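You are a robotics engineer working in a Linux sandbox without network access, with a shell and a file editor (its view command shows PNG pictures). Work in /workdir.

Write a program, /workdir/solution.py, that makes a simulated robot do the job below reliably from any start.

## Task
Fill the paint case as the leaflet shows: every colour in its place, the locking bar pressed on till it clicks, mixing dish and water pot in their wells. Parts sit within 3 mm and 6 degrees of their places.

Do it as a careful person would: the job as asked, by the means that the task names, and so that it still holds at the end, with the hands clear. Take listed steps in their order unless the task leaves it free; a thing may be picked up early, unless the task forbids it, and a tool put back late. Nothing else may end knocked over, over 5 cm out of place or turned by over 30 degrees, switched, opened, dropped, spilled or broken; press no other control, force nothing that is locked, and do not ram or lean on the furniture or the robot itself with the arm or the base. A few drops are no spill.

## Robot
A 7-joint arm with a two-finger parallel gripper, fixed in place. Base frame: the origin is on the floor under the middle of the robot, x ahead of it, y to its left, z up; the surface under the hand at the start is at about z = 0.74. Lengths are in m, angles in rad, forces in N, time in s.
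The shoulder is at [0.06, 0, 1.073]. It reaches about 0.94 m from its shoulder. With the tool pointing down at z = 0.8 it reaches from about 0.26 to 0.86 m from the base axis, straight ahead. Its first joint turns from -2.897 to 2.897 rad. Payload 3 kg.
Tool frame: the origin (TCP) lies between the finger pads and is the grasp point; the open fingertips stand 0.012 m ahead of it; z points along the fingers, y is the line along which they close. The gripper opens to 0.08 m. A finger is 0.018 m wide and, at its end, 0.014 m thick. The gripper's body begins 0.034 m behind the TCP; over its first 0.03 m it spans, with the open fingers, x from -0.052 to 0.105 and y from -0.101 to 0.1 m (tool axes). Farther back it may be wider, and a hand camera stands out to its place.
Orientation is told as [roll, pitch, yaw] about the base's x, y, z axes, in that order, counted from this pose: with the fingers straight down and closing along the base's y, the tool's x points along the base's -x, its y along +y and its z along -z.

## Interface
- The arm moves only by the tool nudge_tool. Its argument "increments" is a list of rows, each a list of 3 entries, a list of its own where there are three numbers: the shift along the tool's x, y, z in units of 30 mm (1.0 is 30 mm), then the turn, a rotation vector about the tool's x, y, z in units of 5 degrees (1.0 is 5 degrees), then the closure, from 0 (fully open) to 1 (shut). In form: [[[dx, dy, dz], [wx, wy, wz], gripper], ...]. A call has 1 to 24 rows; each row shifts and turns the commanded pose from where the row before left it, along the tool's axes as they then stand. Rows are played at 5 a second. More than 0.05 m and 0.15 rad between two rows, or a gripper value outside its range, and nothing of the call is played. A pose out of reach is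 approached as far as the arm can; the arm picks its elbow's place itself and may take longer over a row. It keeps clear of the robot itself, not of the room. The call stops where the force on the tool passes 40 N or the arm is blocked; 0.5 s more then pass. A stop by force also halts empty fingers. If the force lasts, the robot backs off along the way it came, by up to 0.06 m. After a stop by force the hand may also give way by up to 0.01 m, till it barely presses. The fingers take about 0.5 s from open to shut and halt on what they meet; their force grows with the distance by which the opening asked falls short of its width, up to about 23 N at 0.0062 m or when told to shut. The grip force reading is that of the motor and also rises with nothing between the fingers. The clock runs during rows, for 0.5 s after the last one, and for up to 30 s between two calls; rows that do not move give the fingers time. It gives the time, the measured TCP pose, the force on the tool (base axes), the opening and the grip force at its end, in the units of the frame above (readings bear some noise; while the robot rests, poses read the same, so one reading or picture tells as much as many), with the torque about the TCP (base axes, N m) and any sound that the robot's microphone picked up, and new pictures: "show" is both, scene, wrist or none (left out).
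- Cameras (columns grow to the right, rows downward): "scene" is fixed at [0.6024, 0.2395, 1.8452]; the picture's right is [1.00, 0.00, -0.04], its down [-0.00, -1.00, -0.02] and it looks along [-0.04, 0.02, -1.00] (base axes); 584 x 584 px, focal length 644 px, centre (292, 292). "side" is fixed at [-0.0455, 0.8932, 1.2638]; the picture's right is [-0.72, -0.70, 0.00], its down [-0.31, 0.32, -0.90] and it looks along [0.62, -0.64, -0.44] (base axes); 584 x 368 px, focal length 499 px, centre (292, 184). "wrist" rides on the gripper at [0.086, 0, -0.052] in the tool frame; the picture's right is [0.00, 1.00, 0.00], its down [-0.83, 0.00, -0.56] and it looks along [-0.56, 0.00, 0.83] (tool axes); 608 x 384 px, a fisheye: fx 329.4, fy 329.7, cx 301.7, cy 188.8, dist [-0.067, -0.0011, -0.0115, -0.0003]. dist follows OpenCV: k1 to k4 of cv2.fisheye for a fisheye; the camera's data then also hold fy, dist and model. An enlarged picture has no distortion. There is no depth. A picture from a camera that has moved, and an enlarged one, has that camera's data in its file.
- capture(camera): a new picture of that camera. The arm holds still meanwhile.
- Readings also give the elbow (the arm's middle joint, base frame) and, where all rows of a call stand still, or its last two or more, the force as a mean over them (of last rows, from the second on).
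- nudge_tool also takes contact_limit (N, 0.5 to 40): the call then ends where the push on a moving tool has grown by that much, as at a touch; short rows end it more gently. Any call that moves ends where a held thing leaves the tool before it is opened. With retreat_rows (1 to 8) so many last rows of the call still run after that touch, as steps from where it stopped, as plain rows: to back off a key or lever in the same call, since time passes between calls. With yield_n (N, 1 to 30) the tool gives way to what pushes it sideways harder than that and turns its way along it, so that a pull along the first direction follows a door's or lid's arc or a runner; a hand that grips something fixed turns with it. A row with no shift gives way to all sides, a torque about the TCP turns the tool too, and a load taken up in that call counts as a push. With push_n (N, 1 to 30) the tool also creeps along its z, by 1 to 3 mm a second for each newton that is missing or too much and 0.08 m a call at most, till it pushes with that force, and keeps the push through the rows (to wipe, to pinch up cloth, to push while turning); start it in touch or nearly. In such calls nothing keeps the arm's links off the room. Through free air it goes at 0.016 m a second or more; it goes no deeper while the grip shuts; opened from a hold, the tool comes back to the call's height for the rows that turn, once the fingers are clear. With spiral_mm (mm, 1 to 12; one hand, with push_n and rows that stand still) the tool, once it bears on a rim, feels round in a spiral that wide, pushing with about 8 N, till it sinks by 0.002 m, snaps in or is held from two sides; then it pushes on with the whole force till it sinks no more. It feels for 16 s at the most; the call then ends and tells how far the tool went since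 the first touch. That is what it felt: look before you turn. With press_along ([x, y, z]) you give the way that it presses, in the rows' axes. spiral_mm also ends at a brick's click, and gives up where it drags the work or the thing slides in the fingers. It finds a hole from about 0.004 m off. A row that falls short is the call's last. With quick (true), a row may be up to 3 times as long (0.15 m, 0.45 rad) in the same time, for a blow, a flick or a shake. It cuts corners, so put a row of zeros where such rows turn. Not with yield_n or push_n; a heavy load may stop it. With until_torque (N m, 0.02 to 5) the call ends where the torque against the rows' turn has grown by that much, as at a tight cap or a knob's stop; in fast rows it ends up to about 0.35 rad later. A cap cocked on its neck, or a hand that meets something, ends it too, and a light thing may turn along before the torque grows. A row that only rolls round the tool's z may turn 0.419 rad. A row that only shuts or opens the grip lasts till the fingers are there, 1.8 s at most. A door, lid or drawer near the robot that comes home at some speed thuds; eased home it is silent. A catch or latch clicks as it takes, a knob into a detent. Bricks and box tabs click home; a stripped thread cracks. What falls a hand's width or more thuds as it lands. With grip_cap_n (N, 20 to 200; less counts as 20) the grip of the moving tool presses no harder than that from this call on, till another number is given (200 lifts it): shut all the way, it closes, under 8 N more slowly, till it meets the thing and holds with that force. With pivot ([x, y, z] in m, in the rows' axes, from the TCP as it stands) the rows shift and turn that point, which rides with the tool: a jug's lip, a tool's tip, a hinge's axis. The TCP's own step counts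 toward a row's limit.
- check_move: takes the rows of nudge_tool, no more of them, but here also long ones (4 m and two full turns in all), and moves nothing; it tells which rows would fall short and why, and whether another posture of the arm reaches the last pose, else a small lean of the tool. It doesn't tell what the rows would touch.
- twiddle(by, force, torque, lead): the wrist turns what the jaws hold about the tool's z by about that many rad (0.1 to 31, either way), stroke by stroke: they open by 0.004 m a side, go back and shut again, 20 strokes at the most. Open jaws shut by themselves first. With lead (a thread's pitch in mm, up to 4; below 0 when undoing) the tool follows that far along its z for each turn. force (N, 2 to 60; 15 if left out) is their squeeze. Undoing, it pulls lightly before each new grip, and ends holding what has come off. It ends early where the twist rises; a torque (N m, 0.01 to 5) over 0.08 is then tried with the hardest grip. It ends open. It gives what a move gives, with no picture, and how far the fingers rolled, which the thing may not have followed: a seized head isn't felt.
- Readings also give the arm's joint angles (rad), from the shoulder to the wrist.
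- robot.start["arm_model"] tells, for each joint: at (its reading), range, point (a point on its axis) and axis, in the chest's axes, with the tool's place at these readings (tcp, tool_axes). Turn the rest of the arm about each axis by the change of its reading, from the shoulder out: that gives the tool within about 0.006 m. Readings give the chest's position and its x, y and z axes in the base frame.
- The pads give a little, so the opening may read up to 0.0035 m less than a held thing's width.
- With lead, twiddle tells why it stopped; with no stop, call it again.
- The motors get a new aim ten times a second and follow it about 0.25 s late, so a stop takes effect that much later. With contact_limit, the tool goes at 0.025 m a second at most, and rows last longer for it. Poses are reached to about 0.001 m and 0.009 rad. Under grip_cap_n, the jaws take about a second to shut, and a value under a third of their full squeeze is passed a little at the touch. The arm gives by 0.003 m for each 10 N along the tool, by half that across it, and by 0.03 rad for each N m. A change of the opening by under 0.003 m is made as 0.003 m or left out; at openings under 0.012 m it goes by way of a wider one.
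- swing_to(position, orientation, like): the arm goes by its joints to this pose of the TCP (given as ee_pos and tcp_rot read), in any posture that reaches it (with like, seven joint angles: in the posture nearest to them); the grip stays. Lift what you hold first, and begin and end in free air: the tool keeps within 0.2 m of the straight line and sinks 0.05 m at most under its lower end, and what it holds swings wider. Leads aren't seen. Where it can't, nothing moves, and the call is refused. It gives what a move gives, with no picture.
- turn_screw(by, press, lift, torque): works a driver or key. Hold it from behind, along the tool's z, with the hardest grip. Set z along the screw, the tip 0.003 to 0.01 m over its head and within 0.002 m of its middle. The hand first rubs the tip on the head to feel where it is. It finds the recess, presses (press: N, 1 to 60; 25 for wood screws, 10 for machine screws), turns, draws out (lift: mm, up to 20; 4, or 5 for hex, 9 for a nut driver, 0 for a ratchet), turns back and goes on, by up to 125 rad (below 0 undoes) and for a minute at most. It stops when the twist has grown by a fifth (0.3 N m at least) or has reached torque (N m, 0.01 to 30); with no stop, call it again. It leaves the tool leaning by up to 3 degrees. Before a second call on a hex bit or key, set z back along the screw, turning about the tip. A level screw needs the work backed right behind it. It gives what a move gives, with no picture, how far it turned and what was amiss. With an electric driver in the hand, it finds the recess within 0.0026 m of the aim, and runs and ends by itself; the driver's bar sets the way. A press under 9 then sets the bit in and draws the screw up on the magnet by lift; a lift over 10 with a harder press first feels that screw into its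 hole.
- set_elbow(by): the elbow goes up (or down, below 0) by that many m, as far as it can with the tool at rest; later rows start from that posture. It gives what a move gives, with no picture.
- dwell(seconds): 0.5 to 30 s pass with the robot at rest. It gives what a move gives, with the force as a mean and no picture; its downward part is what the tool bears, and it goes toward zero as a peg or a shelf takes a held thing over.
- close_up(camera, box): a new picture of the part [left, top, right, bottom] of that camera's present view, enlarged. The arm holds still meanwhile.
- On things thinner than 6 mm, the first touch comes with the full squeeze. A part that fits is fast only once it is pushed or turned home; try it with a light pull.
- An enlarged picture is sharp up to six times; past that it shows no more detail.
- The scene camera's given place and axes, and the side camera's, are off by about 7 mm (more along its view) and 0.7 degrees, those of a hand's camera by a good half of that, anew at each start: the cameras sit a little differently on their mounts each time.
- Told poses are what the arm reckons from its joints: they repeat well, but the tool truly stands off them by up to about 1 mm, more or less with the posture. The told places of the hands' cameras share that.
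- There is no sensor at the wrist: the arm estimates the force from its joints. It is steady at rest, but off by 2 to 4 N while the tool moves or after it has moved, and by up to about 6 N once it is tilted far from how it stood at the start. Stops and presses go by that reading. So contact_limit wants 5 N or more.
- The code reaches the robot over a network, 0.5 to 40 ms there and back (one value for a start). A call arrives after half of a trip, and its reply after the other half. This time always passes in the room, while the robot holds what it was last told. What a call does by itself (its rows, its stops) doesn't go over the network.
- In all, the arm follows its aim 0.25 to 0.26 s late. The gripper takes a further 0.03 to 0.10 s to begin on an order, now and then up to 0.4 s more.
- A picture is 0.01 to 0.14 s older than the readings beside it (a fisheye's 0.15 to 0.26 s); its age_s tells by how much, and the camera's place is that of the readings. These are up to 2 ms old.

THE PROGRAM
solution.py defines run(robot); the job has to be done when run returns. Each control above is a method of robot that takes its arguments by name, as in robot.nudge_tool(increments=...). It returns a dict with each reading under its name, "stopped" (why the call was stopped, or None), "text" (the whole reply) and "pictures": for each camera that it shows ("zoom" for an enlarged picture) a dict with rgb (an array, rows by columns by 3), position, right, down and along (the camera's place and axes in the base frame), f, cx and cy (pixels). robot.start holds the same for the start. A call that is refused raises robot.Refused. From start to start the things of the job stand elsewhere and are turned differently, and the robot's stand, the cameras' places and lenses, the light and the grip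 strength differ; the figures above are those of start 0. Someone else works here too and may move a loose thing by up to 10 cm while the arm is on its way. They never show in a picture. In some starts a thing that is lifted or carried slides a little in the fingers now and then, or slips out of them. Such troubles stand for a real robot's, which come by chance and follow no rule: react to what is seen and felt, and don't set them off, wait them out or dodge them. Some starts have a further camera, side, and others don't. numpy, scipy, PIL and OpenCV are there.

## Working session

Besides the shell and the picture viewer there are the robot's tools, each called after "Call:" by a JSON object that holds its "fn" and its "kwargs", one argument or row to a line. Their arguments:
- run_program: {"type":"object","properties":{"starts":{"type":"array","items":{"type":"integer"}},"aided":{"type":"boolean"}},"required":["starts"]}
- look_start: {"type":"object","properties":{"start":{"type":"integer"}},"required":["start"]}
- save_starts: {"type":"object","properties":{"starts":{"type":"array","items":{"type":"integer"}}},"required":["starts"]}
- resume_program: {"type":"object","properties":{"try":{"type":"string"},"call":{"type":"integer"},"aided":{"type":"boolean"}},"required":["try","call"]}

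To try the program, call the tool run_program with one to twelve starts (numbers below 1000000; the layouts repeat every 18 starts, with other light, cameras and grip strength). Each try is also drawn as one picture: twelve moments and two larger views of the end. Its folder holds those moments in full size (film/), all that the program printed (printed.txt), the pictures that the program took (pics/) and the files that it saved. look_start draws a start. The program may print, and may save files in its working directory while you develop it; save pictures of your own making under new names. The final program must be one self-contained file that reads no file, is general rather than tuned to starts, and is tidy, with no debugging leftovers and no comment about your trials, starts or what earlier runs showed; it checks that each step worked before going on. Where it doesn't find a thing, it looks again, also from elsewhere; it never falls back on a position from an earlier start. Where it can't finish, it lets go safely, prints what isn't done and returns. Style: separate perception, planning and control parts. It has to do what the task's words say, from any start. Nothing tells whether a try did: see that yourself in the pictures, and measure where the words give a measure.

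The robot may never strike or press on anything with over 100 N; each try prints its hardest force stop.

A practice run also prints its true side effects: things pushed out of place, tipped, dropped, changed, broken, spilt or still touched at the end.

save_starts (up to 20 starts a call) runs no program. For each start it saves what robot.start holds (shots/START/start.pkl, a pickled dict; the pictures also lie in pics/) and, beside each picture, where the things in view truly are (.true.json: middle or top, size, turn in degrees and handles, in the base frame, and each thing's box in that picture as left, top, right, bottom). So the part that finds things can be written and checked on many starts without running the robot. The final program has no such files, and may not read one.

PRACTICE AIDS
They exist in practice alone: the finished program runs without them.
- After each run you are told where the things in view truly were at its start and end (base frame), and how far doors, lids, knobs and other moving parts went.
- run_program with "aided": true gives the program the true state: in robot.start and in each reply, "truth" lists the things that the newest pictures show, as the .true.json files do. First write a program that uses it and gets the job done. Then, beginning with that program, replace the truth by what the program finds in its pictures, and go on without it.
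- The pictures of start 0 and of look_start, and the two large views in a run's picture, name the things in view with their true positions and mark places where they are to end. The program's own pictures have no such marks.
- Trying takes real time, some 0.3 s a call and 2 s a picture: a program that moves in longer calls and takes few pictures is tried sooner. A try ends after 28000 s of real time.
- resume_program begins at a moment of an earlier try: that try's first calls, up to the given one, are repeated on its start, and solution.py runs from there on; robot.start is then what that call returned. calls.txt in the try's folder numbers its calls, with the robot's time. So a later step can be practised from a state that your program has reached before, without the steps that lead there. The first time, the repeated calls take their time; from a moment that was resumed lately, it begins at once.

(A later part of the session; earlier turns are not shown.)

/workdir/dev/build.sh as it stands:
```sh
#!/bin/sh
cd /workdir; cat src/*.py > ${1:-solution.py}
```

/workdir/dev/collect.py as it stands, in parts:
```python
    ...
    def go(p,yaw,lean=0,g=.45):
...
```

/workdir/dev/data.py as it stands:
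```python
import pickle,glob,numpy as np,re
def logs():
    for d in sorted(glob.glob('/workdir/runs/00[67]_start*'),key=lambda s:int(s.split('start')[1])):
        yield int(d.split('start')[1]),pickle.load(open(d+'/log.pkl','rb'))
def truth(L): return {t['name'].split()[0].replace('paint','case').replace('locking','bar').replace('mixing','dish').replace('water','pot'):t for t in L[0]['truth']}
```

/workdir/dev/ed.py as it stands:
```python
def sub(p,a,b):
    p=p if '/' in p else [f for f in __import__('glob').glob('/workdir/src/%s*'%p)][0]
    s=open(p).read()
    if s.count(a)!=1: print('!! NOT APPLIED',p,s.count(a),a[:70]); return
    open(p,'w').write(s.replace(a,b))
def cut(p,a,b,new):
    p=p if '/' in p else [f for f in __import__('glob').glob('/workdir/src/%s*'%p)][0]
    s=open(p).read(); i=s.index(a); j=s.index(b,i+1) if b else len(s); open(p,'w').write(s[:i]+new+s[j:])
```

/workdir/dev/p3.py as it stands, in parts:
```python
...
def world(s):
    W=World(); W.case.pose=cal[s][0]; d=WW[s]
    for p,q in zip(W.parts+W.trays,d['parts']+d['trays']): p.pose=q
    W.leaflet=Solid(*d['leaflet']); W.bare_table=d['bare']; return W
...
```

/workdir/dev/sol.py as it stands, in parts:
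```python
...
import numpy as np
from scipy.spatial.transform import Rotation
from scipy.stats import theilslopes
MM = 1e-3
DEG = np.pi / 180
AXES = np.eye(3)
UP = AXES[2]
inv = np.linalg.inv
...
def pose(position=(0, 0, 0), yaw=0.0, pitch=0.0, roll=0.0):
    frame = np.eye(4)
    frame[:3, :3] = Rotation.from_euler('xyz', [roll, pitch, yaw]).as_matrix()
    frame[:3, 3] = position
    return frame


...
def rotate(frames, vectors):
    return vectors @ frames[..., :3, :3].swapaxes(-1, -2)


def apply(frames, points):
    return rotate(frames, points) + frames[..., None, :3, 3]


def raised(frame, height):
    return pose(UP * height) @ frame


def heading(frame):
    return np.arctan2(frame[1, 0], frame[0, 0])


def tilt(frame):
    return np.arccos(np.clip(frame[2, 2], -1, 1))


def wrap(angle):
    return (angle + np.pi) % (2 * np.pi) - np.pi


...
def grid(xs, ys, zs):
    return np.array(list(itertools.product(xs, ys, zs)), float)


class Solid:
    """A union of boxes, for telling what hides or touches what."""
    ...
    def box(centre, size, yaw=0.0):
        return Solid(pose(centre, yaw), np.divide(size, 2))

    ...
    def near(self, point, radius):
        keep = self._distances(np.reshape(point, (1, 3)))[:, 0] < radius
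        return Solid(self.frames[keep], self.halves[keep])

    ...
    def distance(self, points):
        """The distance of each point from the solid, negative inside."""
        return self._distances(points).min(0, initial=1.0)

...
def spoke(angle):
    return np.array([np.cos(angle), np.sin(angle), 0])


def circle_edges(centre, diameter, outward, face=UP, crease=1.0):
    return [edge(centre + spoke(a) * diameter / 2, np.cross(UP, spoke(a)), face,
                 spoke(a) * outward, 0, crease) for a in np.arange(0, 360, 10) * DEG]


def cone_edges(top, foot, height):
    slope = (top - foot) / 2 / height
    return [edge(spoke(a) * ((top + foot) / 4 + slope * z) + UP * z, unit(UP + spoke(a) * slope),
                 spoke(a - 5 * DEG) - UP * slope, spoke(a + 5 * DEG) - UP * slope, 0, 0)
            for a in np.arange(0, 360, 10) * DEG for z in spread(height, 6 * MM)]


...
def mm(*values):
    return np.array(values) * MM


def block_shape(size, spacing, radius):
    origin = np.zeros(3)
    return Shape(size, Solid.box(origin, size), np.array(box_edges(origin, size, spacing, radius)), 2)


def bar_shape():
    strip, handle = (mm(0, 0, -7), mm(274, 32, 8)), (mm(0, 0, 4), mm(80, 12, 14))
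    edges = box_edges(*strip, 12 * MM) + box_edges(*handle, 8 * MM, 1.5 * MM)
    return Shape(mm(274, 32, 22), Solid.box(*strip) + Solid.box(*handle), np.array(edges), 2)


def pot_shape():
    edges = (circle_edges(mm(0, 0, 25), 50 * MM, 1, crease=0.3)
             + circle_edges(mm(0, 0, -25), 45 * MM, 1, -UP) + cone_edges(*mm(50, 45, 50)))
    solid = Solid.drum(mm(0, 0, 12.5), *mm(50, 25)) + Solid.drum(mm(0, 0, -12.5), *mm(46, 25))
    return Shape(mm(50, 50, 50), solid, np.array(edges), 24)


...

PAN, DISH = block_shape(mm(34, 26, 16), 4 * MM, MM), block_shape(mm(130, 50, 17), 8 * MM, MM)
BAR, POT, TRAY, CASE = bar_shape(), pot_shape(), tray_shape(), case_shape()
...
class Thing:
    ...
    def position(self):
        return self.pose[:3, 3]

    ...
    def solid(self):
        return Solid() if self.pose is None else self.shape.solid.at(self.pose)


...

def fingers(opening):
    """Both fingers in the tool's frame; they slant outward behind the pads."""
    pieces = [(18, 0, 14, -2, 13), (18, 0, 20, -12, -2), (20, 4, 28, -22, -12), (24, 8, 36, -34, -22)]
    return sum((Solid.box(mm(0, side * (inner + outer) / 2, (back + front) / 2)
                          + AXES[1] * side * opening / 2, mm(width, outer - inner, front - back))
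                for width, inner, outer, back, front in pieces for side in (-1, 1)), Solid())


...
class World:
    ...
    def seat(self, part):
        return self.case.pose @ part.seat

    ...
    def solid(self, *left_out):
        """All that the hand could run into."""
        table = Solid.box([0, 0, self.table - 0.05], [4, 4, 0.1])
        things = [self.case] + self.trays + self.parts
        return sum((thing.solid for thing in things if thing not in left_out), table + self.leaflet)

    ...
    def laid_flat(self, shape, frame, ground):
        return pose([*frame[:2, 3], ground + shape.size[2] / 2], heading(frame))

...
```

```bash
cd /workdir; python - <<'E'
import sys; sys.path.insert(0,'dev')
from ed import *
sub('2',"block_shape(mm(34, 26, 16), 4 * MM, MM), block_shape(mm(130, 50, 17), 8 * MM, MM)","block_shape(mm(34, 26, 16), *mm(4, 2)), block_shape(mm(130.2, 50.2, 17), *mm(8, 1.2))")
sub('2',"(mm(0, 0, -7), mm(274, 32, 8)), (mm(0, 0, 4), mm(80, 12, 14))","(mm(0, 0, -6.8), mm(274, 32.1, 8.4)), (mm(0, 0, 3.5), mm(80, 12.3, 15))")
sub('2',"8 * MM, 1.5 * MM)","8 * MM, 2.2 * MM)")
sub('2',"""circle_edges(mm(0, 0, 25), 50 * MM, 1, crease=0.3)
             + circle_edges(mm(0, 0, -25), 45 * MM, 1, -UP) + cone_edges(*mm(50, 45, 50)))""","""circle_edges(mm(0, 0, 24.4), 50.7 * MM, 1, crease=0.3)
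             + circle_edges(mm(0, 0, -24.4), 45 * MM, 1, -UP) + cone_edges(*mm(51, 45, 50)))""")
cut('2',"def fingers(opening)",None,'''FINGERTIP = 13 * MM
HAND_BODY = Solid.box(mm(26.5, 0, -79), mm(157, 202, 90))


def fingers(opening):
    """Both fingers in the tool's frame; they slant outward behind the pads."""
    pieces = [(18, 0, 14, -2, 13), (18, 0, 20, -12, -2), (20, 4, 28, -22, -12), (24, 8, 36, -34, -22)]
    return sum((Solid.box(mm(0, side * (inner + outer) / 2, (back + front) / 2)
                          + AXES[1] * side * opening / 2, mm(width, outer - inner, front - back))
                for width, inner, outer, back, front in pieces for side in (-1, 1)), Solid())
''')
E
cat > src/5_planning.py <<'E'


# ======================================================================================
# Planning
# ======================================================================================

SHOULDER = np.array([0.06, 0, 1.073])
FINGERS_DOWN = pose(pitch=np.pi)
WRIST_TURNS = (-1.9, 3.5)       # the range of the tool's yaw, counted from the arm's bearing
BODY_SKIN = HAND_BODY.skin(14 * MM)
RELEASE_GAP = 4 * MM


def tool_pose(position, yaw, lean=0.0, roll=0.0):
    """A positive lean raises the camera's side of the hand."""
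    return pose(position, yaw, lean, roll) @ FINGERS_DOWN


def bearing(position):
    return np.arctan2(position[1], position[0] - SHOULDER[0])


def attitude(tool):
    """Yaw, lean and roll of the tool; the yaw is on the branch that the wrist can turn through."""
    roll, lean, yaw = Rotation.from_matrix((tool @ FINGERS_DOWN)[:3, :3]).as_euler('xyz')
    middle = bearing(tool[:3, 3]) + np.mean(WRIST_TURNS)
    return np.array([middle + wrap(yaw - middle), lean, roll])


def reachable(tool, slack=0.0):
    flange = tool[:3, 3] - 0.207 * tool[:3, 2] - SHOULDER
    axial = flange @ tool[:3, 2]
    stretch = np.hypot(np.sqrt(flange @ flange - axial ** 2) - 0.088, axial)
    turn = attitude(tool)[0] - bearing(tool[:3, 3])
    return (stretch < 0.702 + slack and np.hypot(*tool[:2, 3]) > 0.3
            and WRIST_TURNS[0] - 10 * slack < turn < WRIST_TURNS[1] + 10 * slack)


def between(start, end, shift, turn):
    """Poses on the straight way from start to end, at most this shift and turn apart."""
    places, angles = (start[:3, 3], end[:3, 3]), (attitude(start), attitude(end))
    count = int(max(np.linalg.norm(places[1] - places[0]) / shift,
                    np.abs(angles[1] - angles[0]).sum() / turn)) + 1
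    return [tool_pose(places[0] + (places[1] - places[0]) * t, *angles[0] + (angles[1] - angles[0]) * t)
            for t in np.arange(1, count + 1) / count]


def hand_skin(opening):
    return np.vstack([fingers(opening).skin(5 * MM), BODY_SKIN])


def clearance(obstacles, frame, skin):
    return obstacles.near(frame[:3, 3], 0.22).distance(apply(frame, skin)).min()


def turned(frame, shape):
    """All poses in which the shape looks as it does at this one."""
    return [frame @ pose(yaw=2 * np.pi * k / shape.turns) for k in range(shape.turns)]


@dataclass
class Grip:
    """A way to take a shape."""
    axis: int           # the axis of the shape along which the fingers close
    width: float
    tips: tuple         # heights of the fingertips over the shape's middle, the usual one first
    shifts: tuple       # offsets along the other axis
    seats: bool = True  # whether the fingers have room at the seat


GRIPS = {
    PAN: [Grip(1, 26 * MM, mm(0, -3.5), mm(0, -4, 4, -8, 8)),
          Grip(0, 34 * MM, mm(-3.5, 0), mm(0, -4, 4), seats=False)],
    BAR: [Grip(1, 12 * MM, mm(-1), mm(0, -15, 15, -28, 28))],
    DISH: [Grip(1, 50 * MM, mm(0, -3.5), mm(0, -15, 15, -30, 30))],
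    POT: [Grip(1, 50 * MM, mm(3, 10), mm(0))]}


@dataclass
class Grasp:
    part: Thing
    grip: Grip
    frame: np.ndarray   # the part's pose, turned so that the grip's axis lies along the tool's y
    tool: np.ndarray
    opening: float
    direct: bool        # whether the part can go to its seat in this grasp

    def hold(self):
        """The part's pose in the tool's frame, once the pads have centred and squared it."""
        hold = inv(self.tool) @ self.frame
        square, _ = Rotation.align_vectors([AXES[1]], [hold[:3, self.grip.axis]])
        hold[:3, :3] = square.as_matrix() @ hold[:3, :3]
        hold[1, 3] = 0
        return hold


def grasp_options(part):
    """(cost, grip, frame, tool) for all ways to take a part where it lies."""
    for grip in GRIPS[part.shape]:
        for frame in turned(part.pose, part.shape):
            closing = frame[:3, grip.axis]
            yaw = np.arctan2(-closing[0], closing[1])
            for lean, roll, shift, tip in itertools.product(
                    np.array([0, 7, 14, 21, 28, 35, 40, -7]) * DEG, np.array([0, -7, 7]) * DEG,
                    grip.shifts, grip.tips):
                tool = tool_pose(frame[:3, 3] + spoke(yaw) * shift, yaw, lean, roll)
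                tool[:2, 3] -= 9 * MM * tool[:2, 2]
                tool[2, 3] += tip + FINGERTIP * np.cos(lean) + 9 * MM * abs(np.sin(lean))
                askew = np.arccos(min(tool[:3, 1] @ closing, 1))
                cost = (abs(lean) / 0.25 + askew / 0.07 + abs(roll) / 0.3 + 0.3 * (tip != grip.tips[0])
                        + (abs(shift) / (0.12 * part.shape.size[0])) ** 1.5)
                yield cost, grip, frame, tool


def plan_grasp(world, part, now, to_seat=True):
    """The best grasp of a part with the tool at now, or None. Direct ones are preferred."""
    obstacles = world.solid(part).near(part.position, 0.3)
    corners = grid(*[(-0.5, 0.5)] * 3) * part.shape.size
    yaw_now = attitude(now)[0]
    options = [(cost + 0.15 * abs(attitude(tool)[0] - yaw_now), grip, frame, tool)
               for cost, grip, frame, tool in grasp_options(part)
               if reachable(tool) and reachable(raised(tool, 0.04))]
    best, lowest = None, np.inf
    for cost, grip, frame, tool in sorted(options, key=lambda option: option[0]):
        if cost >= lowest:
            break
        span = np.ptp(rotate(frame, corners) @ tool[:3, 1]) - part.shape.size[grip.axis] + grip.width
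        for side_gap, extra in ((6 * MM, 0), (3 * MM, 0.5)):
            grasp = Grasp(part, grip, frame, tool, span + 2 * side_gap, False)
            room = clearance(obstacles, tool, hand_skin(grasp.opening))
            total = cost + extra + max(0, 3.4 * MM - room) / MM
            if room < MM or total >= lowest or clearance(part.solid, tool, BODY_SKIN) < 3 * MM:
                continue
            if to_seat:
                square = grip.seats and tool[:3, 1] @ frame[:3, grip.axis] > np.cos(8 * DEG)
                grasp.direct = square and plan_seating(world, part, grasp.hold(), grip, tool) is not None
                total += 0 if grasp.direct else 3
            if total < lowest:
                best, lowest = grasp, total
    return best


def plan_seating(world, part, hold, grip, now):
    """The tool's pose that seats the held part, or None if the hand has no room for it."""
    obstacles, skin = world.solid(part), hand_skin(grip.width + 2 * RELEASE_GAP)
    if part.shape is BAR and abs(inv(hold)[0, 3]) > 18 * MM:
        return None
    tools = [seat @ inv(hold) for seat in turned(world.seat(part), part.shape)]
    for tool in sorted(tools, key=lambda tool: abs(attitude(tool)[0] - attitude(now)[0])):
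        if reachable(tool) and tilt(tool @ FINGERS_DOWN) < (15 if part.shape is BAR else 30) * DEG:
            for short in mm(0, 1, 2):
                if clearance(obstacles, raised(tool, short), skin) > 0.3 * MM:
                    return tool if part.shape is BAR else raised(tool, short)
    return None


def plan_set_down(world, part, hold, grip, now):
    """The tool's pose that stands the held part on free table before the case, or None."""
    obstacles, skin = world.solid(part), hand_skin(grip.width + 2 * RELEASE_GAP)
    others = sum((thing.solid for thing in [world.case] + world.trays + world.parts if thing is not part),
                 world.leaflet)
    body = part.shape.solid.skin(8 * MM)
    bare = cKDTree(world.bare_table[:, :2])
    spots = sorted(grid(np.arange(-0.3, 0.31, 0.02), np.arange(-0.32, -0.1, 0.02), [0]),
                   key=lambda spot: np.hypot(spot[0], 2 * (spot[1] + 0.15)))
    _, lean, roll = attitude(now)
    level = pose() @ inv(hold)
    slopes = [attitude(level)[1:] * share + np.array([lean, roll]) * (1 - share) for share in (1, 0.5, 0)]
    yaws = [heading(seat @ level @ FINGERS_DOWN) for seat in turned(world.seat(part), part.shape)]
    yaws.sort(key=lambda yaw: abs(attitude(tool_pose(world.case.position, yaw))[0] - attitude(now)[0]))
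    for short, slope, spot in itertools.product(mm(0, 5), slopes, apply(world.case.pose, np.array(spots))):
        for yaw in yaws[:4]:
            tool = tool_pose(np.zeros(3), yaw, *slope)
            points = apply(tool @ hold, body)
            shift = np.r_[spot[:2] - (tool @ hold)[:2, 3], world.table + short - points[:, 2].min()]
            tool, points = pose(shift) @ tool, points + shift
            if (reachable(tool) and bare.query(points[:, :2])[0].max() < 25 * MM
                    and others.distance(points).min() > 35 * MM and clearance(obstacles, tool, skin) > MM):
                return tool
    return None


def plan_route(world, start, goal, skin, lift, *held):
    """Waypoints up from start, across, and down to goal, no higher than the way needs, or None."""
    obstacles = world.solid(*held)
    front = apply(world.case.pose, mm(0, -120, 0)[None])[0]
    for extra in mm(0, 12, 25, 45, 80, 140):
        first, last = (raised(end, max(0, world.table + lift + extra - end[2, 3])) for end in (start, goal))
        middle = np.r_[front[:2], min(first[2, 3], last[2, 3])]
        for turning_place in (None, last[:3, 3], first[:3, 3], middle):
            turn = [] if turning_place is None else [tool_pose(turning_place, *attitude(end))
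                                                     for end in (start, goal)]
            way = [first, *turn, last]
            steps = [step for a, b in zip(way, way[1:]) for step in between(a, b, 0.02, 0.12)]
            if (all(reachable(step, 5 * MM) for step in steps)
                    and all(clearance(obstacles, step, skin) > 7 * MM for step in steps)):
                return way + [goal]
    return None


def in_the_way(world, part):
    """The loose parts that lie where a part, or the hand that seats it, has to go."""
    grip = GRIPS[part.shape][0]
    tool = world.seat(part) @ tool_pose(UP * (grip.tips[0] + FINGERTIP), 0)
    space = np.vstack([apply(world.seat(part), part.shape.solid.skin(6 * MM)),
                       apply(tool, hand_skin(grip.width + 2 * RELEASE_GAP))])
    return [other for other in world.parts
            if other is not part and other not in world.seated and other.solid.distance(space).min() < 2 * MM]


def plan_step(world, part, now):
    """The grasp that brings the job on: of the part itself, or of a part that is in its way."""
    blocking = in_the_way(world, part)
    grasp = None if blocking else plan_grasp(world, part, now)
    if grasp:
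        return grasp
    loose = [other for other in world.parts
             if other is not part and other.pose is not None and other not in world.seated]
    crowding = sorted((other.solid.distance(part.position[None])[0], k) for k, other in enumerate(loose))
    for other in blocking + [loose[k] for distance, k in crowding if distance < 0.1]:
        grasp = plan_grasp(world, other, now, to_seat=False)
        if grasp:
            return grasp
    return None
E
python - <<'E'
import sys; sys.path.insert(0,'dev')
from ed import *
sub('1',"from scipy.spatial.transform","from scipy.spatial import cKDTree\nfrom scipy.spatial.transform")
sub('5',"level = pose() @ inv(hold)","level = inv(hold)")
E
dev/build.sh dev/sol.py; python dev/p2.py >/dev/null; python dev/p3.py | tail -5
cat > dev/p5.py <<'E'
import sys; sys.path.insert(0,'dev')
from p3 import *
for s in WW:
    W=world(s); now=tool_pose([.33,-.15,1.05],0); o=[]; t0=time.time(); n=0; tm=0
    while len(W.seated)<15 and n<30:
        n+=1; p=[p for p in W.parts if p not in W.seated][0]; t1=time.time(); g=plan_step(W,p,now); tm=max(tm,time.time()-t1)
        if g is None: o.append('NOGRASP '+key(p)); p.pose=W.seat(p); W.seated.add(p); continue
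        q=g.part; h=g.hold(); a=attitude(g.tool)/DEG
        r0=plan_route(W,tool_pose([.33,-.15,1.05],attitude(now)[0]-bearing(now[:3,3])-.5),raised(g.tool,.09),hand_skin(g.opening),.11)
        t=plan_seating(W,q,h,g.grip,g.tool) if g.direct else plan_set_down(W,q,h,g.grip,g.tool)
        if t is None: o.append('NOPLACE '+key(q)); q.pose=W.seat(q); W.seated.add(q); continue
        skin=np.vstack([hand_skin(g.grip.width),apply(h,q.shape.solid.skin(8*MM))])
        r=plan_route(W,g.tool,raised(t,.032),skin,g.tool[2,3]-W.table+.032,q)
        f='' 
        if r0 is None: f+=' NOROUTE0'
        if r is None: f+=' NOROUTE'
        if not g.direct or abs(a[1])>15 or f: o.append('%s%s ax%d l%.0f r%.0f%s'%(key(q),'' if g.direct else '*' if q is p else '**',g.grip.axis,a[1],a[2],f))
        if g.direct: q.pose=W.seat(q); W.seated.add(q)
        else: q.pose=W.laid_flat(q.shape,t@h,W.table)
        now=t
    print(s,'%.0fs max %.1f'%(time.time()-t0,tm),o,flush=True)
E
timeout 570 python dev/p5.py
```

```text
tilted 17 [-0.   0.2 -0.2  0.  -2.4  9. ] [0.8 1.  2.1 0.7 5.5 0.6]
flat 100 [0.2 0.1 0.4 0.1 0.3 9. ] [0.8 0.9 0.9 0.5 0.8 0.5]
bar 18 [ 0.4  0.6  0.4 -0.1  0.   8.3] [1.  0.5 0.5 0.2 0.  0.5]
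dish 18 [0.2 0.5 0.9 0.  0.  9.2] [0.8 1.  0.5 0.2 0.  0.6]
pot 18 [-0.3  0.3  0.4  0.   0.   9.5] [0.9 0.8 0.5 0.  0.  0.2]
0 3s max 0.3 ['bar* ax1 l35 r0', 'pot ax1 l21 r0']
3 4s max 0.5 ['pot ax1 l28 r0']
6 3s max 0.4 ['teal ax1 l21 r0', 'dish ax1 l28 r-7']
7 3s max 0.2 []
8 5s max 0.6 ['blue* ax0 l-0 r-7', 'grey* ax0 l21 r0', 'pot* ax1 l35 r0']
10 3s max 0.3 ['dish ax1 l28 r-7']
19 4s max 0.8 ['orange* ax0 l-0 r0', 'red* ax0 l-0 r-0', 'pot ax1 l28 r0']
20 3s max 0.2 ['pot ax1 l21 r0']
22 4s max 0.5 ['teal* ax0 l-7 r0', 'pot ax1 l21 r0']
23 3s max 0.3 ['pot ax1 l21 r0']
27 3s max 0.3 ['teal* ax0 l21 r0', 'dish ax1 l28 r-7']
29 6s max 1.0 ['pink* ax0 l-0 r0', 'green* ax0 l-0 r0', 'grey* ax0 l14 r7']
30 3s max 0.4 ['purple* ax0 l-0 r0', 'dish ax1 l21 r0', 'pot ax1 l21 r0']
31 4s max 0.7 ['blue* ax0 l0 r-7']
32 4s max 0.8 ['pink* ax0 l-0 r0']
33 3s max 0.2 []
34 3s max 0.2 []
35 3s max 0.3 []
```

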